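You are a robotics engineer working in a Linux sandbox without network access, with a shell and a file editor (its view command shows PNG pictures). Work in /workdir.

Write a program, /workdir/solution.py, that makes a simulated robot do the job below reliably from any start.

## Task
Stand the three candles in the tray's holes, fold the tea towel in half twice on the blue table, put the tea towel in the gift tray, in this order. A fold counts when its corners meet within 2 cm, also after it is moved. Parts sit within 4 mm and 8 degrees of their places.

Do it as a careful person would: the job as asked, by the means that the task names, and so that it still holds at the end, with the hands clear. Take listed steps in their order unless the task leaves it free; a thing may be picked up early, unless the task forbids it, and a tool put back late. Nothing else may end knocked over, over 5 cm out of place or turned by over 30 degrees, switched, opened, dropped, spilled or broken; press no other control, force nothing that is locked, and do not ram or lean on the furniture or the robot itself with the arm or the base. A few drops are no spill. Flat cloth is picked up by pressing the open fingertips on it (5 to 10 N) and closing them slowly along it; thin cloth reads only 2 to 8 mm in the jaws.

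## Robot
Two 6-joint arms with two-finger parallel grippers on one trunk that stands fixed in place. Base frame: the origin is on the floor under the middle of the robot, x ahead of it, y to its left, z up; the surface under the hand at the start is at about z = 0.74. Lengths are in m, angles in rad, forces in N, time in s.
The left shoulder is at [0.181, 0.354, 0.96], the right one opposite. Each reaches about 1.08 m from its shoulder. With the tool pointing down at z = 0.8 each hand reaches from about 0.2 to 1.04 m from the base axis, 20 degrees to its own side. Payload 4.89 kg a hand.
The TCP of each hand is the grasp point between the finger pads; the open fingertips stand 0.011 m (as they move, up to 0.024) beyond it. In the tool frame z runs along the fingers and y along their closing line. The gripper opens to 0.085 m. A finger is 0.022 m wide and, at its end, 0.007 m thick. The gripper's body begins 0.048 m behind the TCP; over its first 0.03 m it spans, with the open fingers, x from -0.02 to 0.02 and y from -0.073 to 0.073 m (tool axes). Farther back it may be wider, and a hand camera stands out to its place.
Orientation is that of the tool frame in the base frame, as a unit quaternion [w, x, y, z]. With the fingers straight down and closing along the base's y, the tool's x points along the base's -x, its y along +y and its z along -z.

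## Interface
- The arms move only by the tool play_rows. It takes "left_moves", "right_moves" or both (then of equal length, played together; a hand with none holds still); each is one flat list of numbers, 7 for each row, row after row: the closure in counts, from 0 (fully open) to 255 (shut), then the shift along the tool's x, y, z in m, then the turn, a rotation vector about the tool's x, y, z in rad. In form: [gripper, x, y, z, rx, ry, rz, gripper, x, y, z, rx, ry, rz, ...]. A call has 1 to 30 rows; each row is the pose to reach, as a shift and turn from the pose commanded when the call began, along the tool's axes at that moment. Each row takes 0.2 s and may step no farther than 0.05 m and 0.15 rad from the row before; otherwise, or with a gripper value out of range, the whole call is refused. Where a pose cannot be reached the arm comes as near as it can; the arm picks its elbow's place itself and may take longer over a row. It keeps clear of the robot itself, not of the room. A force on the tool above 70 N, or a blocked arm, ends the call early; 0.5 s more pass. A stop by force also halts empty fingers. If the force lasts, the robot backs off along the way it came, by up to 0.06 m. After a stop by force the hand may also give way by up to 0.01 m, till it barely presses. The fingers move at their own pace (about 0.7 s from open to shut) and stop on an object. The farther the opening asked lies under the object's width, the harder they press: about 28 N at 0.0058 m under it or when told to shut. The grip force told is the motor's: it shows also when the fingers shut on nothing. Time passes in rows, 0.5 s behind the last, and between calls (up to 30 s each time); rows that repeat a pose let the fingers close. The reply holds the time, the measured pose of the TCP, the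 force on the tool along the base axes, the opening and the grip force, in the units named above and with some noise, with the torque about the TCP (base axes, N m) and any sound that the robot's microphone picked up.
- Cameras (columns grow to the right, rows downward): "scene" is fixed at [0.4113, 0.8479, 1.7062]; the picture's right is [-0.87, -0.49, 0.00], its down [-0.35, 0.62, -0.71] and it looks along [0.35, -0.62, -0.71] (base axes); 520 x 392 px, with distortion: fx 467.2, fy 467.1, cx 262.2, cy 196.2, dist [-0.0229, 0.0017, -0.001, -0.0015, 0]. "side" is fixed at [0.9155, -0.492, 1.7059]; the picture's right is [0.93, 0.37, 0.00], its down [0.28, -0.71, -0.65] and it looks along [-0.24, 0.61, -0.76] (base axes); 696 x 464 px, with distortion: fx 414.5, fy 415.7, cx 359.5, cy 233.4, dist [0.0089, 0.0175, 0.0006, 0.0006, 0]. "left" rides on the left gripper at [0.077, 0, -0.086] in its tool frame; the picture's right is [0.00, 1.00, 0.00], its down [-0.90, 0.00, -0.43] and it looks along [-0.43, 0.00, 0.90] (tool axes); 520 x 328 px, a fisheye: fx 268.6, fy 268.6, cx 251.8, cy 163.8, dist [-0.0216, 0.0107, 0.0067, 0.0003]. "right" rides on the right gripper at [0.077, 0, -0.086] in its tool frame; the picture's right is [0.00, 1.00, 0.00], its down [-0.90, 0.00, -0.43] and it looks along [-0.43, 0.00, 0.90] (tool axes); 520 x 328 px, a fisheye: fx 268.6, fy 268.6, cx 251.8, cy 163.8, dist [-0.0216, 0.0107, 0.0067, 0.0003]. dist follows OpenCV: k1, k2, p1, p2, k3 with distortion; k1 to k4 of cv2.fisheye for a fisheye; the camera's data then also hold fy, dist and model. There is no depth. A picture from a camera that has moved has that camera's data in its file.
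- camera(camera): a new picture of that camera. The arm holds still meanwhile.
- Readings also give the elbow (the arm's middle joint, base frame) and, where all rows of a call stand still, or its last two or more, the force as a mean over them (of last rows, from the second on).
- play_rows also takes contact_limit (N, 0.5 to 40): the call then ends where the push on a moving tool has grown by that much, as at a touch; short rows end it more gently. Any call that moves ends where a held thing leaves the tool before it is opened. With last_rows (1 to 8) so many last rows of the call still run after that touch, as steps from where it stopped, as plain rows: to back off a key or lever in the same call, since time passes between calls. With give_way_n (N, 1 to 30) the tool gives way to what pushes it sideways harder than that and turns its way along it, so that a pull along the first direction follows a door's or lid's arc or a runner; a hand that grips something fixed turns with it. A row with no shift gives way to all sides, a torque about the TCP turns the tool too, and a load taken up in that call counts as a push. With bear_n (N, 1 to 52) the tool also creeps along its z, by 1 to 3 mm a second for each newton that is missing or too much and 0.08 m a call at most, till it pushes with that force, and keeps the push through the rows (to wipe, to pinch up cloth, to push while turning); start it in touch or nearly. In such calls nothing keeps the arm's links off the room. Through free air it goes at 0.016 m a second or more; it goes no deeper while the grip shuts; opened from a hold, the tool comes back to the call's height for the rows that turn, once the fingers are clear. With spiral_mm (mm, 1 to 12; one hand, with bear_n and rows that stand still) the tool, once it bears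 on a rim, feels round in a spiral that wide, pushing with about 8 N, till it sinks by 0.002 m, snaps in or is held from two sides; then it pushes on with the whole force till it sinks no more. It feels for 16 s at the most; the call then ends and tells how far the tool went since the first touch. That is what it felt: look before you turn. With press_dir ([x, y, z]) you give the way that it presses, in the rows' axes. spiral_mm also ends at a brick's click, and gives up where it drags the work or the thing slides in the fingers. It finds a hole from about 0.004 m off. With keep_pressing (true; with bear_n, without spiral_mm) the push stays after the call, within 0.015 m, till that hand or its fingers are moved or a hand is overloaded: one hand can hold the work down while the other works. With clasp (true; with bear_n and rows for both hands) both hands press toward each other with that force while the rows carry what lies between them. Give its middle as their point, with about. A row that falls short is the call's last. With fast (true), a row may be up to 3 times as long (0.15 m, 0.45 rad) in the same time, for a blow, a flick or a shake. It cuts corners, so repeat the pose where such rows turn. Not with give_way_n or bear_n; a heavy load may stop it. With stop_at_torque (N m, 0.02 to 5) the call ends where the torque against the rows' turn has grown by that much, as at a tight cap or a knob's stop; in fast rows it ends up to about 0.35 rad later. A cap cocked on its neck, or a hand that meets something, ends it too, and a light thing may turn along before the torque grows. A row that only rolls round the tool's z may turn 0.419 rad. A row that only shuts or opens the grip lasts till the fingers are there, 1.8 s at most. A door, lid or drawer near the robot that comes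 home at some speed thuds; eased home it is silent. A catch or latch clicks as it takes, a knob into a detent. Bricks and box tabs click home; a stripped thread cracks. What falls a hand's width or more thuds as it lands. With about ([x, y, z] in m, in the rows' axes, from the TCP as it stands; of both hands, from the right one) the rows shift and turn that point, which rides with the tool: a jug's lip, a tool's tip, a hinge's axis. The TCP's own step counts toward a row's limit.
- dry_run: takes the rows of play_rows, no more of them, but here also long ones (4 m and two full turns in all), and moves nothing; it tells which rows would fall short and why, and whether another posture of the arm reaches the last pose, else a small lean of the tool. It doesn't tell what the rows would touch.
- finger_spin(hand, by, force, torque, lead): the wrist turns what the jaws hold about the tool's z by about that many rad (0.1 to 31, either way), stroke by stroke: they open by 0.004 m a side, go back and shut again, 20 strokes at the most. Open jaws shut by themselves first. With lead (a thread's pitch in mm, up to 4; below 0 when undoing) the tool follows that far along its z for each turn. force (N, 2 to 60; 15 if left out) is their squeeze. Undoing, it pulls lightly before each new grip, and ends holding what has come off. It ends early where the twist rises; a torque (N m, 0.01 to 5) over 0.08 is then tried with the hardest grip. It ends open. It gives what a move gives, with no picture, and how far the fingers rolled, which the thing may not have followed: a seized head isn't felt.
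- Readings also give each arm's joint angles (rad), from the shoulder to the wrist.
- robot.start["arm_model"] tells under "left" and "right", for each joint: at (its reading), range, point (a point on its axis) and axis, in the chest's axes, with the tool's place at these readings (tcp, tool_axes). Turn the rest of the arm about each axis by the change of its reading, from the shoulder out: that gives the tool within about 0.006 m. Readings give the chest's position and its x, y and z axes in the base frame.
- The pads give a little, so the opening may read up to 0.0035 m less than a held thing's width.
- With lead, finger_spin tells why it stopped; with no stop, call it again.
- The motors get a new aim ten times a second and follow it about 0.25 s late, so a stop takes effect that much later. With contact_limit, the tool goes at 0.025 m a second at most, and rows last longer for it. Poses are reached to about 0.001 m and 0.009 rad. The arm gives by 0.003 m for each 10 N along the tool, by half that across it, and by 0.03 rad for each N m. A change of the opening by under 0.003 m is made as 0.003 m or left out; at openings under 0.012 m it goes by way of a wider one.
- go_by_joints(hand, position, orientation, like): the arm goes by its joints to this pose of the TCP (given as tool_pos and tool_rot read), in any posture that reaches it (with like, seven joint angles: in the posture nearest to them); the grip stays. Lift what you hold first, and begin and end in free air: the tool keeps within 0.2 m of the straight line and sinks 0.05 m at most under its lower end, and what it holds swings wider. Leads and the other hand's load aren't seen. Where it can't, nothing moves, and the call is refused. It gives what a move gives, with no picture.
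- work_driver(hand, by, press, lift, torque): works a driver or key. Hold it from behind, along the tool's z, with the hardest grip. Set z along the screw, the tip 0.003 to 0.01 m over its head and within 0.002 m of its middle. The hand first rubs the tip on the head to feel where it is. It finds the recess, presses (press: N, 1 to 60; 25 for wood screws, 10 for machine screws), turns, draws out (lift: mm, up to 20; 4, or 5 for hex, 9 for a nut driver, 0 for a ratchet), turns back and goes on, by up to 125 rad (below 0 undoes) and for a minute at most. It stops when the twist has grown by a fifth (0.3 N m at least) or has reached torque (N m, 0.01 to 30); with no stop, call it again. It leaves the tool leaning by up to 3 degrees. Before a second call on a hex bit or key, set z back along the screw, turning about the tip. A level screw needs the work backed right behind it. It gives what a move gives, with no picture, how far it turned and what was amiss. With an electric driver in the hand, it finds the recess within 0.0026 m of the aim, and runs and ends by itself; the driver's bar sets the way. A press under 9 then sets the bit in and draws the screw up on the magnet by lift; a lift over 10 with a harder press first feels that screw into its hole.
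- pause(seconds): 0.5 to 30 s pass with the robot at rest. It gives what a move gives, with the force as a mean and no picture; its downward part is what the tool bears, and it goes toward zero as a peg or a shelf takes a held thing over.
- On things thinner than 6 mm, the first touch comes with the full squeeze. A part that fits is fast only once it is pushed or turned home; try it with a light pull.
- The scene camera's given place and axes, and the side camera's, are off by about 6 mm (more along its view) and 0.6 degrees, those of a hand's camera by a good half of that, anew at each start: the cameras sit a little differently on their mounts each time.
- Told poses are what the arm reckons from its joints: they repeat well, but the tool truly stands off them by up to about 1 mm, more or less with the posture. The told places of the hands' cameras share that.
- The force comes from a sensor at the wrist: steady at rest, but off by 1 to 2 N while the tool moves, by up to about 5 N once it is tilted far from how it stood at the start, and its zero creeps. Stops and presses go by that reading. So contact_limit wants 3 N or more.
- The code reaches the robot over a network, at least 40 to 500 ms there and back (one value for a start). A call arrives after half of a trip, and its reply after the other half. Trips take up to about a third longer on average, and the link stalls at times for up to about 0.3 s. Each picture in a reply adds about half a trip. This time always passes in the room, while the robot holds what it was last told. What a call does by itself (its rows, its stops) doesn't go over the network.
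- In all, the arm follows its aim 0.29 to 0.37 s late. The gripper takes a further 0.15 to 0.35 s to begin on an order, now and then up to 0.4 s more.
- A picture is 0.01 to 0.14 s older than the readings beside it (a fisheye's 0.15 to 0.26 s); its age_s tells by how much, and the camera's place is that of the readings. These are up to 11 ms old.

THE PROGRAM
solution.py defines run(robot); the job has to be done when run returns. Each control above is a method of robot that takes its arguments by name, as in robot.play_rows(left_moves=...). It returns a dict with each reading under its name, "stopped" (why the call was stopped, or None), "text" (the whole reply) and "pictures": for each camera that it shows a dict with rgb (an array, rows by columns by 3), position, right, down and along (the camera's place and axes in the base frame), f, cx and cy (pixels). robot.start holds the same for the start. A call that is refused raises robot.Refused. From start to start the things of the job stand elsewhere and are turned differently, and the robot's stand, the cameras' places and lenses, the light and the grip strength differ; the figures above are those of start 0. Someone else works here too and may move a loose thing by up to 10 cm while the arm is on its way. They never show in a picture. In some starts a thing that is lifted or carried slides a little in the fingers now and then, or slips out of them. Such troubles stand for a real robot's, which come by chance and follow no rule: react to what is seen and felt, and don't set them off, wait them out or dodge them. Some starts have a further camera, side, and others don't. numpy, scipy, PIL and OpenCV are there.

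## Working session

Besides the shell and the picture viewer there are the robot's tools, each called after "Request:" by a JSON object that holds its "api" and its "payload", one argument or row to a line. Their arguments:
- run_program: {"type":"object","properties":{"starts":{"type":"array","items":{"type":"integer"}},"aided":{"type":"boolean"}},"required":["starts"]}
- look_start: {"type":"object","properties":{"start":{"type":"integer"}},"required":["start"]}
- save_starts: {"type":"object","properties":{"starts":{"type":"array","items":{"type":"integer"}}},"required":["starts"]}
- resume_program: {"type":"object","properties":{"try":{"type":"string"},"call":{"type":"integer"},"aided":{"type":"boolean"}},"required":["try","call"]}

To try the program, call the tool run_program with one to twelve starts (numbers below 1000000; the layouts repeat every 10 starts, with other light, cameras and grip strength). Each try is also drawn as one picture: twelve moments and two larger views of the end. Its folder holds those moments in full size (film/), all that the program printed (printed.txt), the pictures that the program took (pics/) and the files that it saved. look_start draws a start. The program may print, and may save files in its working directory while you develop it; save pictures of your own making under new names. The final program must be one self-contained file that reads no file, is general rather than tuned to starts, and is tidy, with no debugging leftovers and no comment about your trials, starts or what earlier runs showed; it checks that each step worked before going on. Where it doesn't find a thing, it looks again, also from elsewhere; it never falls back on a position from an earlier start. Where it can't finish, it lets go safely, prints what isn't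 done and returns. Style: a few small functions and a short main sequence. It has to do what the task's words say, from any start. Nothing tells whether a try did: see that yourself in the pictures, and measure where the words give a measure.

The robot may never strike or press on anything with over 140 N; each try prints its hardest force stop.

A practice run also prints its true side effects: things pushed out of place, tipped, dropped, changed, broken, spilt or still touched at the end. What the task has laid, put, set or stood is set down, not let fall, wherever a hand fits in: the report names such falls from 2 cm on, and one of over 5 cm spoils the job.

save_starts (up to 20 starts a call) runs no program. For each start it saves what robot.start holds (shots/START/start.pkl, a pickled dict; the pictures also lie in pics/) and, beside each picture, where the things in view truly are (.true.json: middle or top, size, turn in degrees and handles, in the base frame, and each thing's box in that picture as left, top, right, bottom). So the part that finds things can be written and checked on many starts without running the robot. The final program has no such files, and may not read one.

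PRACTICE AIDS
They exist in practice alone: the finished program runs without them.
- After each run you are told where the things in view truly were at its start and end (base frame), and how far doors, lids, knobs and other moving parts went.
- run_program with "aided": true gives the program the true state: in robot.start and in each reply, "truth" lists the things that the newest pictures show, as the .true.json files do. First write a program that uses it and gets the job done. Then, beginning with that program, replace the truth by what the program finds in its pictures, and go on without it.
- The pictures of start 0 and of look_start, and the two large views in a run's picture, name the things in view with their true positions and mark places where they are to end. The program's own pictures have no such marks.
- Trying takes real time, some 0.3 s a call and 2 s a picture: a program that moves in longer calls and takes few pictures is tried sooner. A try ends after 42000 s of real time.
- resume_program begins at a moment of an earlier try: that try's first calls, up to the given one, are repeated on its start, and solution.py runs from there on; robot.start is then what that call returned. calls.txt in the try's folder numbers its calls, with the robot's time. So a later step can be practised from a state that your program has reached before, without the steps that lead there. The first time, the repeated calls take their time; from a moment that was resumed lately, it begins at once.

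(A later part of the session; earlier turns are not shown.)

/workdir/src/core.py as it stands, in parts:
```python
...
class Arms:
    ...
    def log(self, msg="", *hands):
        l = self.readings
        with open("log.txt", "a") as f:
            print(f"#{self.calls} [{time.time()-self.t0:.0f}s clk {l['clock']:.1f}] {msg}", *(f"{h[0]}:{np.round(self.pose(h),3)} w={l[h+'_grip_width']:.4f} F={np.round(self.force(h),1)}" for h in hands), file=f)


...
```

Request:
{"api": "run_program", "payload": {
  "starts": [40,41,42,43,44,45,46,47,48,49],
  "aided": true
}}

```text
start 40: the program ran to its end; ended at 451 s after 199 calls; force stops 0; side effects: none; picture: runs/009_start40/film.png
truly, at the start (base frame, m): amber candle middle [0.885, 0.536, 0.775], turned 33.0 degrees; amber candle middle [0.749, 0.362, 0.775], turned -16.0 degrees; amber candle middle [0.906, 0.397, 0.775], turned 48.0 degrees; tea towel middle [0.901, 0.202, 0.765], its own corners [[1.019, 0.278, 0.741], [0.942, 0.158, 0.741], [0.789, 0.153, 0.741], [0.863, 0.262, 0.792]], 23% lying open; blue table top [0.98, 0.12, 0.74], turned -90.0 degrees; gift tray top [0.825, -0.215, 0.745], turned -90.0 degrees; gift tray middle [0.865, -0.215, 0.76], turned -90.0 degrees
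truly, at the end (base frame, m): amber candle middle [1.009, -0.138, 0.78], turned -7.0 degrees; amber candle middle [1.011, -0.286, 0.78], turned -64.0 degrees; amber candle middle [1.01, -0.21, 0.78], turned 0.0 degrees; tea towel middle [0.807, 0.413, 0.752], its own corners [[0.971, 0.509, 0.754], [0.686, 0.245, 0.741], [0.907, 0.361, 0.743], [0.77, 0.471, 0.751]], 31% lying open; blue table top [0.98, 0.12, 0.74], turned -90.0 degrees; gift tray top [0.826, -0.212, 0.745], turned -90.0 degrees

start 41: the program ran to its end; ended at 349 s after 137 calls; force stops 0; side effects: none; picture: runs/009_start41/film.png
truly, at the start (base frame, m): amber candle middle [0.776, -0.135, 0.775], turned -27.0 degrees; amber candle middle [0.883, -0.255, 0.775], turned -168.0 degrees; amber candle middle [0.828, -0.33, 0.775], turned 164.0 degrees; tea towel middle [0.634, -0.41, 0.765], its own corners [[0.774, -0.461, 0.741], [0.638, -0.466, 0.741], [0.543, -0.347, 0.746], [0.672, -0.269, 0.741]], 25% lying open; blue table top [0.707, -0.608, 0.74], turned -135.0 degrees; gift tray top [0.361, -0.735, 0.745], turned -135.0 degrees; gift tray middle [0.389, -0.764, 0.76], turned -135.0 degrees
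truly, at the end (base frame, m): amber candle middle [0.437, -0.918, 0.78], turned -102.0 degrees; amber candle middle [0.543, -0.815, 0.78], turned 142.0 degrees; amber candle middle [0.492, -0.865, 0.78], turned 111.0 degrees; tea towel middle [0.859, -0.749, 0.771], its own corners [[0.872, -0.797, 0.744], [0.835, -0.699, 0.741], [0.84, -0.81, 0.742], [0.909, -0.746, 0.741]], 17% lying open; blue table top [0.707, -0.608, 0.74], turned -135.0 degrees; gift tray top [0.361, -0.735, 0.745], turned -135.0 degrees

start 42: the program crashed; ended at 320 s after 142 calls; force stops 0; side effects: none; picture: runs/009_start42/film.png
truly, at the start (base frame, m): amber candle middle [0.776, 0.404, 0.775], turned -129.0 degrees; amber candle middle [0.91, 0.201, 0.775], turned -69.0 degrees; amber candle middle [0.665, 0.258, 0.775], turned 165.0 degrees; tea towel middle [0.846, 0.016, 0.764], its own corners [[0.977, 0.08, 0.741], [0.869, -0.034, 0.741], [0.717, -0.024, 0.741], [0.857, 0.107, 0.764]], 23% lying open; blue table top [0.93, -0.03, 0.74], turned -90.0 degrees; gift tray top [0.775, -0.365, 0.745], turned -90.0 degrees; gift tray middle [0.815, -0.365, 0.76], turned -90.0 degrees
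truly, at the end (base frame, m): amber candle middle [0.944, -0.287, 0.786], turned -108.0 degrees; amber candle middle [0.962, -0.364, 0.78], turned -113.0 degrees; amber candle middle [0.961, -0.439, 0.78], turned 116.0 degrees; tea towel middle [0.759, -0.134, 0.746], its own corners [[0.888, -0.068, 0.742], [0.571, -0.165, 0.705], [0.535, -0.163, 0.686], [0.806, -0.217, 0.741]], 39% lying open; blue table top [0.93, -0.03, 0.74], turned -90.0 degrees; gift tray top [0.776, -0.365, 0.745], turned -90.0 degrees; ribbon spool middle [1.186, 0.409, 0.75], turned -88.0 degrees; gift tray middle [0.816, -0.365, 0.76], turned -90.0 degrees; gift box middle [1.184, 0.525, 0.758], turned -89.0 degrees; ribbon spool middle [1.182, -0.438, 0.75], turned -95.0 degrees
  return _methods._mean(a, axis=axis, dtype=dtype,
  ret = ret.dtype.type(ret / rcount)
solution.py:1087: RuntimeWarning: Mean of empty slice.
  middle = cloth.points.mean(axis=0)
  ret = um.true_divide(
Traceback (most recent call last):
  File "solution.py", line 1086, in run
    frame, cloth = unfold(arms, scene, middle)
                   ~~~~~~^^^^^^^^^^^^^^^^^^^^^
  File "solution.py", line 1025, in unfold
    k = cs[0] if cs else cloth.tip(unit(arm_base(keeper)[:2] - middle))
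                         ~~~~~~~~~^^^^^^^^^^^^^^^^^^^^^^^^^^^^^^^^^^^^^
  File "solution.py", line 848, in tip
    place = self.points[(self.points @ direction).argmax()]
                        ~~~~~~~~~~~~~~~~~~~~~~~~~~~~~~~~^^
ValueError: attempt to get argmax of an empty sequence

start 43: the program ran to its end; ended at 470 s after 181 calls; force stops 0; side effects: gift towel is still touched; picture: runs/009_start43/film.png
truly, at the start (base frame, m): amber candle middle [0.85, 0.51, 0.775], turned -94.0 degrees; amber candle middle [0.977, 0.351, 0.775], turned 175.0 degrees; amber candle middle [0.702, 0.506, 0.775], turned 164.0 degrees; tea towel middle [0.73, 0.155, 0.764], its own corners [[0.851, 0.257, 0.741], [0.782, 0.121, 0.741], [0.623, 0.076, 0.741], [0.681, 0.262, 0.751]], 27% lying open; blue table top [0.93, 0.07, 0.74], turned -90.0 degrees; gift tray top [0.775, -0.265, 0.745], turned -90.0 degrees; gift tray middle [0.815, -0.265, 0.76], turned -90.0 degrees
truly, at the end (base frame, m): amber candle middle [0.959, -0.19, 0.78], turned -140.0 degrees; amber candle middle [0.96, -0.264, 0.78], turned 127.0 degrees; amber candle middle [0.961, -0.337, 0.78], turned 104.0 degrees; tea towel middle [0.925, 0.02, 0.765], its own corners [[0.869, -0.039, 0.748], [0.818, -0.001, 0.743], [0.925, -0.041, 0.741], [0.863, 0.038, 0.759]], 15% lying open; blue table top [0.93, 0.07, 0.74], turned -90.0 degrees; gift tray top [0.776, -0.265, 0.745], turned -90.0 degrees; ribbon spool middle [1.186, 0.509, 0.75], turned -89.0 degrees; gift tray middle [0.816, -0.265, 0.76], turned -90.0 degrees; gift box middle [1.184, 0.625, 0.758], turned -89.0 degrees; ribbon spool middle [1.182, -0.338, 0.75], turned -95.0 degrees

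start 44: the program ran to its end; ended at 411 s after 179 calls; force stops 0; side effects: none; picture: runs/009_start44/film.png
truly, at the start (base frame, m): amber candle middle [0.827, 0.371, 0.775], turned -161.0 degrees; amber candle middle [0.921, 0.363, 0.775], turned -11.0 degrees; amber candle middle [0.768, 0.184, 0.775], turned -103.0 degrees; tea towel middle [0.946, 0.028, 0.765], its own corners [[1.045, 0.14, 0.741], [0.991, 0.003, 0.741], [0.846, -0.046, 0.741], [0.916, 0.082, 0.798]], 22% lying open; blue table top [1.03, -0.03, 0.74], turned -90.0 degrees; gift tray top [0.875, -0.365, 0.745], turned -90.0 degrees; gift tray middle [0.915, -0.365, 0.76], turned -90.0 degrees
truly, at the end (base frame, m): amber candle middle [1.061, -0.364, 0.78], turned 142.0 degrees; amber candle middle [1.062, -0.29, 0.78], turned -60.0 degrees; amber candle middle [1.062, -0.439, 0.78], turned -144.0 degrees; tea towel middle [0.854, -0.101, 0.753], its own corners [[0.972, -0.145, 0.764], [0.765, -0.044, 0.782], [0.857, -0.066, 0.753], [0.883, -0.197, 0.756]], 33% lying open; blue table top [1.03, -0.03, 0.74], turned -90.0 degrees; gift tray top [0.876, -0.365, 0.745], turned -90.0 degrees; gift tray middle [0.916, -0.365, 0.76], turned -90.0 degrees; ribbon spool middle [1.286, 0.409, 0.75], turned -89.0 degrees; gift box middle [1.284, 0.525, 0.758], turned -89.0 degrees; ribbon spool middle [1.282, -0.438, 0.75], turned -95.0 degrees

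start 45: the program ran to its end; ended at 518 s after 205 calls; force stops 0; side effects: none; picture: runs/009_start45/film.png
truly, at the start (base frame, m): amber candle middle [0.794, 0.244, 0.775], turned 112.0 degrees; amber candle middle [0.681, 0.401, 0.775], turned 148.0 degrees; amber candle middle [0.9, 0.286, 0.775], turned -167.0 degrees; tea towel middle [0.816, 0.042, 0.763], its own corners [[0.943, 0.12, 0.741], [0.861, -0.001, 0.741], [0.704, -0.03, 0.741], [0.783, 0.123, 0.758]], 23% lying open; blue table top [0.93, -0.03, 0.74], turned -90.0 degrees; gift tray top [0.775, -0.365, 0.745], turned -90.0 degrees
truly, at the end (base frame, m): amber candle middle [0.96, -0.439, 0.78], turned 68.0 degrees; amber candle middle [0.957, -0.365, 0.78], turned 96.0 degrees; amber candle middle [0.958, -0.292, 0.78], turned 148.0 degrees; tea towel middle [0.818, -0.119, 0.75], its own corners [[0.793, -0.116, 0.757], [0.781, -0.202, 0.741], [0.657, -0.097, 0.743], [0.666, -0.11, 0.758]], 30% lying open; blue table top [0.93, -0.03, 0.74], turned -90.0 degrees; gift tray top [0.775, -0.365, 0.745], turned -90.0 degrees; gift tray middle [0.815, -0.365, 0.76], turned -90.0 degrees

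start 46: the program ran to its end; ended at 479 s after 208 calls; force stops 0; side effects: none; picture: runs/009_start46/film.png
truly, at the start (base frame, m): amber candle middle [0.86, 0.249, 0.775], turned -47.0 degrees; amber candle middle [0.982, 0.296, 0.775], turned 72.0 degrees; amber candle middle [0.778, 0.225, 0.775], turned -70.0 degrees; tea towel middle [0.774, -0.097, 0.763], its own corners [[0.892, -0.006, 0.741], [0.829, -0.137, 0.741], [0.655, -0.161, 0.741], [0.755, -0.02, 0.774]], 24% lying open; blue table top [0.93, -0.13, 0.74], turned -90.0 degrees; gift tray top [0.775, -0.465, 0.745], turned -90.0 degrees
truly, at the end (base frame, m): amber candle middle [0.961, -0.464, 0.78], turned -99.0 degrees; amber candle middle [0.958, -0.392, 0.78], turned 22.0 degrees; amber candle middle [0.961, -0.539, 0.78], turned -117.0 degrees; tea towel middle [0.699, -0.238, 0.747], its own corners [[0.559, -0.293, 0.64], [0.862, -0.255, 0.763], [0.711, -0.241, 0.742], [0.609, -0.138, 0.762]], 30% lying open; blue table top [0.93, -0.13, 0.74], turned -90.0 degrees; gift tray top [0.775, -0.465, 0.745], turned -90.0 degrees

start 47: the program ran to its end; ended at 353 s after 161 calls; force stops 0; side effects: none; picture: runs/009_start47/film.png
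truly, at the start (base frame, m): amber candle middle [0.839, 0.218, 0.775], turned 136.0 degrees; amber candle middle [0.713, 0.261, 0.775], turned 138.0 degrees; amber candle middle [0.827, 0.315, 0.775], turned -84.0 degrees; tea towel middle [0.836, 0.011, 0.764], its own corners [[0.957, 0.085, 0.741], [0.861, -0.041, 0.741], [0.731, -0.012, 0.741], [0.823, 0.061, 0.79]], 23% lying open; blue table top [0.98, -0.08, 0.74], turned -90.0 degrees; gift tray top [0.825, -0.415, 0.745], turned -90.0 degrees; gift tray middle [0.865, -0.415, 0.76], turned -90.0 degrees
truly, at the end (base frame, m): amber candle middle [1.004, -0.414, 0.78], turned 99.0 degrees; amber candle middle [1.008, -0.488, 0.78], turned 93.0 degrees; amber candle middle [1.004, -0.34, 0.78], turned -131.0 degrees; tea towel middle [0.825, -0.199, 0.758], its own corners [[0.756, -0.18, 0.741], [0.948, -0.199, 0.78], [0.81, -0.284, 0.799], [0.794, -0.097, 0.742]], 25% lying open; blue table top [0.98, -0.08, 0.74], turned -90.0 degrees; gift tray top [0.822, -0.415, 0.745], turned -90.0 degrees; ribbon spool middle [1.236, 0.359, 0.75], turned -89.0 degrees; gift tray middle [0.862, -0.415, 0.76], turned -90.0 degrees; gift box middle [1.234, 0.475, 0.758], turned -89.0 degrees; ribbon spool middle [1.232, -0.488, 0.75], turned -95.0 degrees

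start 48: the program ran to its end; ended at 390 s after 169 calls; force stops 0; side effects: none; picture: runs/009_start48/film.png
truly, at the start (base frame, m): amber candle middle [0.829, 0.578, 0.775], turned 94.0 degrees; amber candle middle [0.913, 0.55, 0.775], turned 41.0 degrees; amber candle middle [0.778, 0.49, 0.775], turned 105.0 degrees; tea towel middle [0.855, 0.067, 0.762], its own corners [[0.979, 0.164, 0.741], [0.894, 0.039, 0.741], [0.728, 0.017, 0.741], [0.807, 0.142, 0.768]], 23% lying open; blue table top [0.98, 0.07, 0.74], turned -90.0 degrees; gift tray top [0.825, -0.265, 0.745], turned -90.0 degrees
truly, at the end (base frame, m): amber candle middle [1.009, -0.263, 0.78], turned 29.0 degrees; amber candle middle [1.009, -0.191, 0.78], turned -18.0 degrees; amber candle middle [1.01, -0.338, 0.78], turned 42.0 degrees; tea towel middle [0.826, -0.013, 0.754], its own corners [[0.671, -0.035, 0.741], [0.791, -0.01, 0.741], [0.888, -0.024, 0.756], [0.917, 0.005, 0.745]], 21% lying open; blue table top [0.98, 0.07, 0.74], turned -90.0 degrees; gift tray top [0.825, -0.265, 0.745], turned -90.0 degrees; ribbon spool middle [1.236, 0.509, 0.75], turned -89.0 degrees; gift tray middle [0.865, -0.265, 0.76], turned -90.0 degrees; gift box middle [1.234, 0.625, 0.758], turned -89.0 degrees; ribbon spool middle [1.232, -0.338, 0.75], turned -95.0 degrees

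start 49: the program crashed; ended at 350 s after 142 calls; force stops 0; side effects: none; picture: runs/009_start49/film.png
truly, at the start (base frame, m): amber candle middle [0.64, 0.277, 0.775], turned 176.0 degrees; amber candle middle [1.047, 0.446, 0.775], turned -91.0 degrees; amber candle middle [0.898, 0.38, 0.775], turned 147.0 degrees; tea towel middle [0.75, 0.089, 0.763], its own corners [[0.891, 0.159, 0.741], [0.775, 0.043, 0.741], [0.642, 0.102, 0.741], [0.65, 0.223, 0.741]], 27% lying open; blue table top [0.93, 0.07, 0.74], turned -90.0 degrees; gift tray top [0.775, -0.265, 0.745], turned -90.0 degrees; gift tray middle [0.815, -0.265, 0.76], turned -90.0 degrees
truly, at the end (base frame, m): amber candle middle [0.961, -0.338, 0.78], turned 123.0 degrees; amber candle middle [0.961, -0.19, 0.78], turned -144.0 degrees; amber candle middle [0.961, -0.264, 0.78], turned 93.0 degrees; tea towel middle [0.828, -0.05, 0.756], its own corners [[0.689, -0.126, 0.741], [0.86, -0.009, 0.753], [0.888, -0.122, 0.741], [0.774, 0.017, 0.747]], 24% lying open; blue table top [0.93, 0.07, 0.74], turned -90.0 degrees; gift tray top [0.776, -0.265, 0.745], turned -90.0 degrees; ribbon spool middle [1.186, 0.509, 0.75], turned -89.0 degrees; gift tray middle [0.816, -0.265, 0.76], turned -90.0 degrees; gift box middle [1.184, 0.625, 0.758], turned -89.0 degrees; ribbon spool middle [1.182, -0.338, 0.75], turned -95.0 degrees
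  return _methods._mean(a, axis=axis, dtype=dtype,
  ret = ret.dtype.type(ret / rcount)
solution.py:1087: RuntimeWarning: Mean of empty slice.
  middle = cloth.points.mean(axis=0)
  ret = um.true_divide(
Traceback (most recent call last):
  File "solution.py", line 1086, in run
    frame, cloth = unfold(arms, scene, middle)
                   ~~~~~~^^^^^^^^^^^^^^^^^^^^^
  File "solution.py", line 1025, in unfold
    k = cs[0] if cs else cloth.tip(unit(arm_base(keeper)[:2] - middle))
                         ~~~~~~~~~^^^^^^^^^^^^^^^^^^^^^^^^^^^^^^^^^^^^^
  File "solution.py", line 848, in tip
    place = self.points[(self.points @ direction).argmax()]
                        ~~~~~~~~~~~~~~~~~~~~~~~~~~~~~~~~^^
ValueError: attempt to get argmax of an empty sequence
```

```bash
cd /workdir; cat > brief.py <<'E'
import re,sys,glob
for d in sorted(glob.glob(f'runs/{sys.argv[1]}')):
    L=open(d+'/log.txt').read().split('\n'); i=[k for k,l in enumerate(L) if 'CANDLES' in l]
    out=[]
    for l in L[(i[0] if i else 0):]:
        b=re.sub(r'^#\d+ \[.*?\] ','',l)
        w=' '.join(f"{h}{float(x)*1000:.1f}" for h,x in re.findall(r'([lr]):\[.*?\] w=([0-9.]+)',b))
        if b.startswith('pinched'): out.append('P:'+w)
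        elif b.startswith('lifted'): out.append('up:'+w)
        elif b.startswith('taut'): out.append('T'+b.split()[1]+b.split()[2][0]+':'+w)
        elif b.startswith(('first','corner')): out.append('c'+b.split()[2]+'/'+str(int(float(b.split()[4])*1000)))
        elif b.startswith('length'): out.append('len'+b.split()[1])
        elif b.startswith('SHORT'): out.append('SHORT'+b.split()[1]+(w[:1]))
        elif b.startswith('=='): out.append(('\n   ' if 'heap' in b else '')+'['+b.split()[1][:-1]+' '+re.search(r'open ([0-9.]+)',b).group(1)+']')
        elif b.startswith(('CANDLES','box','!')): out.append(b)
    print(d[5:],' '.join(out))
E
python3 brief.py '009_*'
```

```text
009_start40 CANDLES True 
   [heap 0.23] c0.59/87 P:l2.7 up:l2.7 [trail 0.44] c0.98/4 len0.483 P:l1.7 up:l1.4 SHORT0.007l [trail 0.34] c0.81/5 len0.623 P:r3.1 up:l0.0 r2.4 T0.600F:l0.0 r2.4 [diagonal 0.33] c0.00/32 P:r2.7 up:l0.0 r2.7 T0.501F:l0.0 r2.7 [hung 0.12] [flat 0.29] 
   [heap 0.29] c0.48/88 P:l4.8 up:l2.7 [trail 0.25] c0.00/10 len0.366 P:l0.0 up:l0.0 [trail 0.26] c0.00/7 len0.358 P:l2.4 up:l2.0 [trail 0.39] c0.98/1 len0.554 P:r2.7 up:l2.0 r2.7 T0.559T:l3.1 r2.7 [diagonal 0.54] c0.00/21 P:r6.8 SHORT0.473l SHORT0.360r up:l2.0 r0.7 T0.499F:l2.0 r0.7 [hung 0.53] [flat 0.31]
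009_start41 CANDLES True 
   [heap 0.25] c0.67/4 P:r13.2 up:r13.2 [trail 0.48] c0.79/1 len0.491 SHORT0.060r SHORT0.478r P:r3.2 up:r3.2 [trail 0.24] c0.00/658 len0.854 SHORT0.616l P:l0.0 SHORT0.162l SHORT0.424r up:l0.0 r3.2 T0.599F:l0.0 r3.2 SHORT0.063l [diagonal 0.26] c0.00/16 SHORT0.494l P:l0.0 SHORT0.336l SHORT0.447r up:l0.0 r3.2 T0.500F:l0.0 r3.2 [hung 0.26] SHORT0.438l SHORT0.390r SHORT0.070l SHORT0.070r [flat 0.18] 
   [heap 0.18] c0.70/111 P:r2.9 up:r2.4 [trail 0.37] c0.00/1 len0.466 SHORT0.060r SHORT0.454r P:r3.2 up:r2.9 [trail 0.2] c0.00/742 len0.851 SHORT0.614l P:l0.0 SHORT0.160l SHORT0.387r up:l0.0 r2.9 T0.600F:l0.0 r2.9 SHORT0.064l [diagonal 0.21] c0.00/17 SHORT0.481l P:l0.0 SHORT0.352l SHORT0.447r up:l0.0 r2.9 T0.499F:l0.0 r2.9 [hung 0.22] SHORT0.441l SHORT0.390r SHORT0.060l SHORT0.061r [flat 0.17]
009_start42 CANDLES False 
   [heap 0.23] c0.61/17 P:l9.4 up:l2.7 [trail 0.32] c0.89/35 len0.453 P:l5.1 up:l4.3 [trail 0.39] c0.00/35 len0.451 P:l0.0 up:l0.0 [trail 0.4] c0.00/39 len0.455 P:r3.5 up:l40.2 r2.7 T0.598F:l40.2 r2.7 SHORT0.059r SHORT0.438r [diagonal 0.29] c0.00/66 SHORT0.098r P:r3.1 up:l40.2 r3.1 T0.499F:l40.2 r3.1 [hung 0.1] SHORT0.060l SHORT0.060r SHORT0.578r SHORT0.550l [flat 0.39] SHORT0.495l 
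   [heap 0.39]
009_start43 CANDLES True 
   [heap 0.27] c0.69/2 P:l2.0 up:l2.0 [trail 0.37] c0.00/23 len0.486 P:l2.3 up:l2.3 [trail 0.29] c0.00/35 len0.412 P:l3.2 up:l2.0 [trail 0.32] c0.00/45 len0.422 P:r4.0 up:l40.0 r4.0 T0.600F:l40.0 r4.0 SHORT0.068r SHORT0.426r [diagonal 0.23] c0.00/67 SHORT0.191r P:r2.9 up:l40.0 r2.3 T0.500F:l40.0 r2.3 [hung 0.11] SHORT0.057l SHORT0.059r SHORT0.637r SHORT0.544l [flat 0.25] SHORT0.455l 
   [heap 0.25] c0.00/696 SHORT0.315l P:l0.0 SHORT0.624r up:l0.0 [trail 0.25] c0.00/36 len0.637 P:r6.8 up:l0.0 r6.8 T0.599F:l0.0 r6.8 SHORT0.067r SHORT0.427r [diagonal 0.14] c0.00/37 SHORT0.142r P:r1.2 up:l0.0 r0.0 T0.500F:l0.0 r0.0 [hung 0.15] SHORT0.058l SHORT0.060r SHORT0.636r SHORT0.544l [flat 0.15]
009_start44 CANDLES True 
   [heap 0.22] c0.67/13 P:l2.7 up:l2.7 [trail 0.34] c0.00/5 len0.511 SHORT0.030l SHORT0.515l P:l1.7 up:l1.4 SHORT0.525r [trail 0.31] c0.00/6 len0.415 SHORT0.019l SHORT0.420l P:l2.7 up:l2.4 [trail 0.35] c0.00/60 len0.419 SHORT0.019l SHORT0.471l P:r3.1 SHORT0.423l SHORT0.439r up:l40.8 r2.7 T0.478F:l40.8 r2.7 SHORT0.060r SHORT0.415r [diagonal 0.32] c0.00/336 SHORT0.263r P:r0.0 up:l40.5 r0.0 T0.499F:l40.8 r0.0 [hung 0.32] SHORT0.061l SHORT0.062r SHORT0.608r SHORT0.534l [flat 0.32] SHORT0.417l 
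   [heap 0.32] c0.00/732 SHORT0.277l P:l0.0 up:l0.0 [trail 0.32] c0.00/54 len0.740 P:r0.0 up:l0.0 r0.0 T0.600F:l0.0 r0.0 SHORT0.061r SHORT0.415r [diagonal 0.33] c0.00/296 SHORT0.265r P:r0.0 up:l0.0 r0.0 T0.500F:l0.0 r0.0 [hung 0.33] SHORT0.059l SHORT0.061r SHORT0.607r SHORT0.536l [flat 0.33]
009_start45 CANDLES True 
   [heap 0.23] c0.76/46 P:l4.0 up:l3.6 [trail 0.5] c0.00/47 len0.511 P:l8.8 up:l2.8 [trail 0.37] c0.86/3 len0.480 P:l3.2 up:l2.8 [trail 0.38] c0.99/4 len0.530 P:r2.4 up:l40.0 r2.0 T0.599F:l40.0 r2.0 [diagonal 0.34] c0.00/12 P:r4.4 up:l40.0 r3.2 T0.499F:l40.0 r3.6 [hung 0.16] [flat 0.43] 
   [heap 0.43] c0.49/31 P:l1.2 up:l1.2 SHORT0.088l [trail 0.33] c0.00/9 len0.524 P:l4.4 up:l4.0 [trail 0.32] c0.00/11 len0.503 SHORT0.010l P:l3.2 up:l2.8 [trail 0.34] c0.93/2 len0.507 P:r2.8 up:l40.0 r2.4 T0.600F:l40.0 r2.4 [diagonal 0.34] c0.00/124 P:r2.4 up:l40.0 r2.4 T0.500F:l40.0 r2.4 [hung 0.11] [flat 0.3]
009_start46 CANDLES True 
   [heap 0.24] c0.43/67 P:l3.6 up:l3.2 [trail 0.34] c0.00/47 len0.486 P:l2.8 up:l2.8 [trail 0.38] c0.00/5 len0.467 P:l4.1 up:l3.6 [trail 0.3] c0.72/49 len0.430 P:r3.6 up:l40.0 r3.6 T0.600F:l40.0 r3.6 [diagonal 0.26] c0.65/3 P:r1.5 up:l40.0 r0.0 T0.500F:l40.0 r0.0 [hung 0.27] [flat 0.27] 
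   [heap 0.27] c0.56/2 P:l4.1 up:l3.6 [trail 0.49] c0.83/0 len0.473 P:l2.8 up:l2.8 [trail 0.32] c0.00/69 len0.456 P:l2.4 up:l2.4 [trail 0.42] c0.00/48 len0.410 P:r1.5 up:l40.5 r1.5 T0.600F:l40.5 r1.5 [diagonal 0.31] c0.00/55 P:r0.4 up:l40.5 r0.0 T0.500F:l40.5 r0.0 [hung 0.3] [flat 0.3]
009_start47 CANDLES True 
   [heap 0.23] c0.67/49 P:l2.7 up:l1.9 [trail 0.47] c0.99/3 len0.525 P:l1.1 SHORT0.526l up:l0.8 [trail 0.48] c0.75/4 len0.524 P:l3.0 up:l1.9 [trail 0.38] c0.96/2 len0.521 P:r4.6 up:l39.9 r2.7 T0.601F:l39.9 r2.7 SHORT0.067r SHORT0.420r [diagonal 0.33] c0.00/130 SHORT0.101r P:r1.9 up:l39.9 r1.9 T0.499F:l39.9 r1.9 [hung 0.11] SHORT0.061l SHORT0.062r SHORT0.582r SHORT0.546l [flat 0.31] SHORT0.282l 
   [heap 0.31] c0.00/670 SHORT0.301l P:l0.0 SHORT0.573r SHORT0.709l up:l0.0 [trail 0.31] c0.00/135 len0.753 P:r3.4 up:l0.0 r3.4 T0.600F:l0.0 r3.4 SHORT0.068r SHORT0.420r [diagonal 0.19] c0.00/108 SHORT0.099r P:r2.7 up:l0.0 r2.3 T0.500F:l0.0 r2.3 [hung 0.11] SHORT0.060l SHORT0.060r SHORT0.582r SHORT0.547l [flat 0.25]
009_start48 CANDLES True 
   [heap 0.23] c0.78/11 P:l4.5 up:l2.5 [trail 0.34] c0.96/3 len0.534 P:l1.7 SHORT0.176l up:l0.0 [trail 0.25] c0.00/25 len0.647 P:r5.9 up:l0.0 r3.9 T0.600F:l0.0 r3.9 SHORT0.063r SHORT0.424r [diagonal 0.34] c0.00/176 SHORT0.171r P:r3.1 up:l0.0 r3.1 T0.501F:l0.0 r3.1 [hung 0.1] SHORT0.061l SHORT0.065r SHORT0.651r SHORT0.537l [flat 0.27] SHORT0.339l 
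   [heap 0.27] c0.00/606 SHORT0.265l P:l0.0 SHORT0.763l up:l0.0 [trail 0.27] c0.81/8 len0.647 P:r3.1 up:l0.0 r1.7 T0.600F:l0.0 r1.7 SHORT0.062r SHORT0.426r [diagonal 0.21] c0.00/66 SHORT0.174r P:r1.7 up:l0.0 r0.0 T0.500F:l0.0 r0.0 [hung 0.21] SHORT0.061l SHORT0.059r SHORT0.650r SHORT0.536l [flat 0.21]
009_start49 CANDLES True 
   [heap 0.27] c0.87/4 P:l2.1 up:l2.1 [trail 0.5] c0.00/8 len0.541 P:l2.7 up:l2.7 [trail 0.48] c0.00/65 len0.484 P:l2.1 up:l2.1 [trail 0.35] c0.00/55 len0.466 P:r2.4 up:l39.9 r2.4 T0.599F:l39.9 r2.4 SHORT0.061r SHORT0.426r [diagonal 0.39] c0.00/128 SHORT0.183r P:r3.6 up:l39.9 r2.7 T0.500F:l39.9 r2.7 [hung 0.11] SHORT0.058l SHORT0.064r SHORT0.627r SHORT0.544l [flat 0.24] SHORT0.478l 
   [heap 0.24]
```

```bash
cd /workdir; ls; wc -l src/*.py exp.py
```

```text
brief.py
build.sh
dev.py
dev2.py
exp.py
kin_check.py
mont.py
pics
rig.py
runs
shots
solution.py
src
start0
t1.py
t2.py
  304 src/candles.py
  184 src/core.py
  175 src/scene.py
  131 src/towel.py
   75 src/towelsee.py
  112 src/view.py
  168 exp.py
 1149 total
```

```bash
cd /workdir; cat src/core.py src/view.py
```

```text
import time, pickle
import cv2
import numpy as np
from scipy import ndimage, optimize, spatial
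from scipy.spatial.transform import Rotation
np.set_printoptions(precision=4, suppress=True)

HANDS = ("left", "right")
OTHER = {"left": "right", "right": "left"}
SIDE = {"left": 1, "right": -1}
TABLE_Z = 0.74
JAW_SPAN = 0.085
CAMERA_MOUNT = np.array([0.077, 0.0, -0.086])


def unit(v):
    return np.asarray(v, float) / np.linalg.norm(v)


def wrap(angle, period=2 * np.pi):
    return (angle + period / 2) % period - period / 2


def heading(v):
    return np.arctan2(v[1], v[0])


def towards(angle):
    return np.array([np.cos(angle), np.sin(angle)])


def across(v):
    return np.array([-v[1], v[0]])


def pose_at(place, yaw, tilt=0.0, roll=0.0):
    """The fingers close at right angles to the direction yaw; they lean towards it by tilt and to its left by roll."""
    return np.array([*place, yaw, tilt, roll])


def axes(pose):
    return Rotation.from_euler("ZXY", [pose[3], pose[5], np.pi - pose[4]]).as_matrix()


def arm_base(hand):
    return np.array([0.06, 0.42 * SIDE[hand], 0.96])


def bearing(hand, xy):
    return heading(np.asarray(xy)[:2] - arm_base(hand)[:2])


def near_bearing(hand, xy, yaw, period=2 * np.pi):
    """The same direction (or line, with a period of pi) as yaw, with the wrist turned least."""
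    return bearing(hand, xy) + wrap(yaw - bearing(hand, xy), period)


def spare_reach(hand, pose):
    """How far the arm is from being stretched out; negative where it can't take the pose."""
    tool = axes(pose)
    wrist = pose[:3] - 0.242 * tool[:, 2] - arm_base(hand)
    swing = heading(wrist) + SIDE[hand] * np.arcsin(min(0.134 / np.hypot(*wrist[:2]), 1))
    normal = np.array([-np.sin(swing), np.cos(swing), 0])
    link = np.cross(tool[:, 2], normal)
    roll = np.arctan2(normal @ tool[:, 0], normal @ tool[:, 1])
    if abs(roll) > 2.95 or np.linalg.norm(link) < 0.3:
        return -1.0
    forearm_end = wrist - 0.1 * unit(link)
    return 0.817 - np.sqrt(max(forearm_end @ forearm_end - 0.134 ** 2, 0))


class Arms:
    """Moves the hands along straight lines and keeps the newest readings."""

    def __init__(self, robot):
        self.robot, self.readings = robot, robot.start
        self.aim = {hand: self.pose(hand) for hand in HANDS}
        self.jaws = {hand: (0.0 if self.readings[hand + "_grip_force"] > 8 else min(self.width(hand), JAW_SPAN)) for hand in HANDS}
        self.commanded = {hand: self.frame(hand) for hand in HANDS}
        self.t0 = time.time()
        self.truth = robot.start.get("truth")
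        self.calls = 0
        self.tag = ""
        self.mount = {}

    def frame(self, hand):
        w, x, y, z = self.readings[hand + "_tool_rot"]
        return np.array(self.readings[hand + "_tool_pos"]), Rotation.from_quat([x, y, z, w]).as_matrix()

    def pose(self, hand):
        place, tool = self.frame(hand)
        yaw, roll, pitch = Rotation.from_matrix(tool).as_euler("ZXY")
        return pose_at(place, near_bearing(hand, place, yaw), wrap(np.pi - pitch), roll)

    def width(self, hand):
        return self.readings[hand + "_grip_width"]

    def force(self, hand):
        return np.array(self.readings.get(hand + "_mean force", self.readings[hand + "_wrist_force"]))

    def play(self, rows, **options):
        """rows: for each hand a list of (pose, opening). Returns why the call stopped, if it did."""
        moves = {}
        for hand, steps in rows.items():
            place, tool = self.commanded[hand]
            moves[hand + "_moves"] = [
                float(number) for pose, opening in steps
                for number in (round(255 * (1 - opening / JAW_SPAN)), *(tool.T @ (pose[:3] - place)),
                               *Rotation.from_matrix(tool.T @ axes(pose)).as_rotvec())]
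        self.readings = self.robot.play_rows(**moves, **options)
        self.calls += 1
        for hand, steps in rows.items():
            self.aim[hand], self.jaws[hand] = steps[-1]
            self.commanded[hand] = self.aim[hand][:3], axes(self.aim[hand])
            place, tool = self.frame(hand)
            off = np.linalg.norm(place - self.aim[hand][:3])
            if off > 0.0012 or np.abs(tool - self.commanded[hand][1]).max() > 0.008:
                self.aim[hand], self.commanded[hand] = self.pose(hand), (place, tool)
            if not options and (off > 0.008 or self.readings["stopped"]):  # dev
                self.log(f"SHORT {off:.3f} " + self.text(), hand)  # dev
        return self.readings["stopped"]

    def move(self, paths, speed=0.24, jaws=None, **options):
        """Takes each hand through its poses, all in step; jaws: openings to take on the way."""
        paths = {hand: np.vstack([self.aim[hand], path]) for hand, path in paths.items()}
        legs = max(len(path) for path in paths.values())
        paths = {hand: np.vstack([path] + [path[-1]] * (legs - len(path))) for hand, path in paths.items()}
        steps = np.abs(np.diff(list(paths.values()), axis=1))
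        cost = np.maximum(np.linalg.norm(steps[..., :3], axis=2) / (0.2 * speed),
                          np.linalg.norm(steps[..., 3:], axis=2) / 0.145).max(axis=0)
        counts = np.ceil(cost + 1e-6).astype(int)
        opening = {**self.jaws, **(jaws or {})}
        rows = {hand: [(path[k] + (path[k + 1] - path[k]) * (i + 1) / n, opening[hand])
                       for k, n in enumerate(counts) for i in range(n)] for hand, path in paths.items()}
        for first in range(0, counts.sum(), 30):
            stopped = self.play({hand: steps[first:first + 30] for hand, steps in rows.items()}, **options)
            if stopped:
                return stopped
        return None

    def grip(self, openings, rows=1, **options):
        """Brings the jaws to these openings in so many rows."""
        return self.play({hand: [(self.aim[hand], w) for w in np.linspace(self.jaws[hand], opening, rows + 1)[1:]]
                          for hand, opening in openings.items()}, **options)

    def look(self, hand):
        """A new view from this hand's camera; the first one also finds how the camera sits on its mount."""
        reply = self.robot.camera(camera=hand)
        picture, (place, tool) = reply["pictures"][hand], self.frame(hand)
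        if hand not in self.mount and self.width(hand) > 0.08:
            error, clarity = mount_error(View(picture), place, tool, self.width(hand))
            if clarity > 0.5:
                self.mount[hand] = error
        view = View(picture, tool @ self.mount.get(hand, np.zeros(3)))
        view.hide_fingers(place, tool, self.width(hand))
        self.calls += 1  # dev
        self.truth = reply.get("truth") or self.truth  # dev
        ok, png = cv2.imencode(".png", picture["rgb"])  # dev
        with open("views.pkl", "ab") as f:  # dev
            pickle.dump(dict(call=self.calls, hand=hand, pic={**picture, "rgb": png}, shift=view.position - picture["position"], truth=reply.get("truth"), poses={h: self.pose(h) for h in HANDS}, widths={h: self.width(h) for h in HANDS}, tag=self.tag), f)  # dev
        return view

    def text(self):
        return " | ".join(l for l in self.readings["text"].split("\n") if not l.startswith(("left", "right", "chest", "clock")))

    def thing(self, name):
        return [x for x in self.truth if x["name"] == name]

    def log(self, msg="", *hands):
        l = self.readings
        with open("log.txt", "a") as f:
            print(f"#{self.calls} [{time.time()-self.t0:.0f}s clk {l['clock']:.1f}] {msg}", *(f"{h[0]}:{np.round(self.pose(h),3)} w={l[h+'_grip_width']:.4f} F={np.round(self.force(h),1)}" for h in hands), file=f)


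def view_pose(hand, target, distance, yaw=None, slant=0.2, offset=0.2):
    """The steepest reachable pose whose camera has the target in the clear part of its picture."""
    yaw = bearing(hand, target) if yaw is None else yaw
    for slant in np.arange(slant, 1.2, 0.05):
        pose = pose_at(target, yaw, slant - offset)
        sight = np.array([*(np.sin(slant) * towards(yaw)), -np.cos(slant)])
        pose[:3] = target - distance * sight - axes(pose) @ CAMERA_MOUNT
        if spare_reach(hand, pose) > 0.02:
            return pose
    return None


class View:
    """A picture with its camera's geometry."""

    def __init__(self, picture, shift=(0, 0, 0)):
        self.rgb = np.asarray(picture["rgb"], np.float32)
        self.lens = picture
        self.axes = np.array([picture["right"], picture["down"], picture["along"]], float)
        self.position = np.array(picture["position"], float) + shift
        self.clear = np.ones(self.rgb.shape[:2], np.float32)

    def hide_fingers(self, place, tool, width):
        """Marks the pixels that the hand's own fingers cover, and those outside the lens's circle."""
        pad, tip = width / 2, 0.026 - 1.8 * width ** 2
        finger = np.array([[x * half, y, z] for x in (-1, 1) for half, y, z in (
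            (0.013, pad - 0.002, tip), (0.013, pad + 0.01, tip), (0.02, pad + 0.04, tip - 0.035),
            (0.02, pad - 0.002, -0.045), (0.02, pad + 0.06, -0.06))])
        for side in (1, -1):
            outline = cv2.convexHull(np.int32(self.pixels(place + finger * [1, side, 1] @ tool.T)))
            cv2.fillConvexPoly(self.clear, outline, 0)
        rows, columns = np.indices(self.clear.shape)
        self.clear[(np.hypot(columns - self.lens["cx"], rows - self.lens["cy"]) > 1.05 * self.lens["f"])
                   | (rows > 0.9 * len(rows))] = 0

    def pixels(self, points):
        """Where points of the base frame appear: (column, row)."""
        lens = self.lens
        x, y, z = np.moveaxis((np.asarray(points, float) - self.position) @ self.axes.T, -1, 0)
        off_axis = np.hypot(x, y) + 1e-12
        angle = np.arctan2(off_axis, z)
        k = list(lens.get("dist", [0] * 5))
        if lens.get("model") == "fisheye":
            radius = angle * np.polyval([k[3], k[2], k[1], k[0], 1], angle ** 2)
        else:
            radius = np.tan(np.minimum(angle, 1.2))
            radius = radius * np.polyval([k[4], k[1], k[0], 1], radius ** 2)
        return np.stack([lens["cx"] - 0.5 + lens["f"] * radius * x / off_axis,
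                         lens["cy"] - 0.5 + lens.get("fy", lens["f"]) * radius * y / off_axis], -1)

    def sample(self, image, points, outside=0):
        """The image's values at the places where these points appear."""
        spots = self.pixels(points).astype(np.float32)
        values = cv2.remap(image, spots.reshape(-1, spots.shape[-2], 2), None, cv2.INTER_LINEAR,
                           borderValue=(outside,) * 4)
        return values.reshape(spots.shape[:-1] + image.shape[2:])

    def excess(self, more, less):
        """By what share one colour channel exceeds another, at each pixel."""
        a, b = self.rgb[..., "rgb".index(more)], self.rgb[..., "rgb".index(less)]
        return (a - b) / (a + b + 8)

    def blue(self):
        """From 0 to 1: how much each pixel looks like the table top."""
        return np.clip(np.minimum(self.excess("b", "r") / 0.14, self.excess("g", "r") / 0.08), 0, 1)

    def pink(self):
        """From 0 to 1: how much each pixel looks like the tray's insert or the towel's stripes."""
        return np.clip(np.minimum(self.excess("r", "g") / 0.3, self.excess("b", "g") / 0.08 + 0.3), 0, 1)

    def amber(self):
        """From 0 to 1: how much each pixel looks like the candles' glass."""
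        return np.clip(np.minimum((self.excess("r", "g") - 0.15) / 0.06, (self.excess("g", "b") - 0.01) / 0.08), 0, 1)


def at_height(xy, z):
    xy = np.asarray(xy, float)
    return np.concatenate([xy, np.full(xy.shape[:-1] + (1,), z)], -1)


def best_shift(score, dimensions, span, steps=9):
    """The shift within +-span with the highest score (which takes many shifts at once), and that score."""
    grid = np.stack(np.meshgrid(*[np.linspace(-1, 1, steps)] * dimensions), -1).reshape(-1, dimensions)
    shift = np.zeros(dimensions)
    while span > 0.0002:
        scores = score(shift + span * grid)
        shift, span = shift + span * grid[scores.argmax()], span * 2.5 / (steps - 1)
    return shift, scores.max()


def mount_error(view, place, tool, width):
    """How far the hand's camera sits from its told place (tool axes), from the outline of the open fingers."""
    def outline(grow):
        side, tip, pad = 0.011 + grow, 0.011 + grow, width / 2 - grow
        corners = np.array([[-side, pad, -0.012], [-side, pad, tip], [side, pad, tip],
                            [side, pad + 0.007 + 2 * grow, tip], [side, pad + 0.007 + 2 * grow, 0.002]])
        finger = np.vstack([np.linspace(a, b, 14)[2:-2] for a, b in zip(corners, corners[1:])])
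        return place + np.vstack([finger, finger * [1, -1, 1]]) @ tool.T

    shade = np.log(cv2.GaussianBlur(view.rgb[..., 2], (0, 0), 0.8) + 40)

    def contrast(shifts):
        moved = (shifts @ tool.T)[:, None]
        step = view.sample(shade, outline(0.0006) - moved) - view.sample(shade, outline(-0.0006) - moved)
        return np.tanh(step / 0.4).mean(axis=1)

    return best_shift(contrast, 3, 0.01, 21)


def circle(radius, count=48):
    return radius * towards(np.linspace(0, 2 * np.pi, count, endpoint=False)).T


def fit_disc(view, around, guess, radius, z, span=0.012):
    """The middle of a level disc that shows as a gap in the image `around`, and how clear its rim is."""
    def contrast(shifts):
        middles = (guess + shifts)[:, None]
        outer, inner = (view.sample(around, at_height(middles + circle(radius + d), z)) for d in (0.002, -0.002))
        return (outer - inner).mean(axis=1)

    shift, clarity = best_shift(contrast, 2, span, 13)
    return guess + shift, clarity
```

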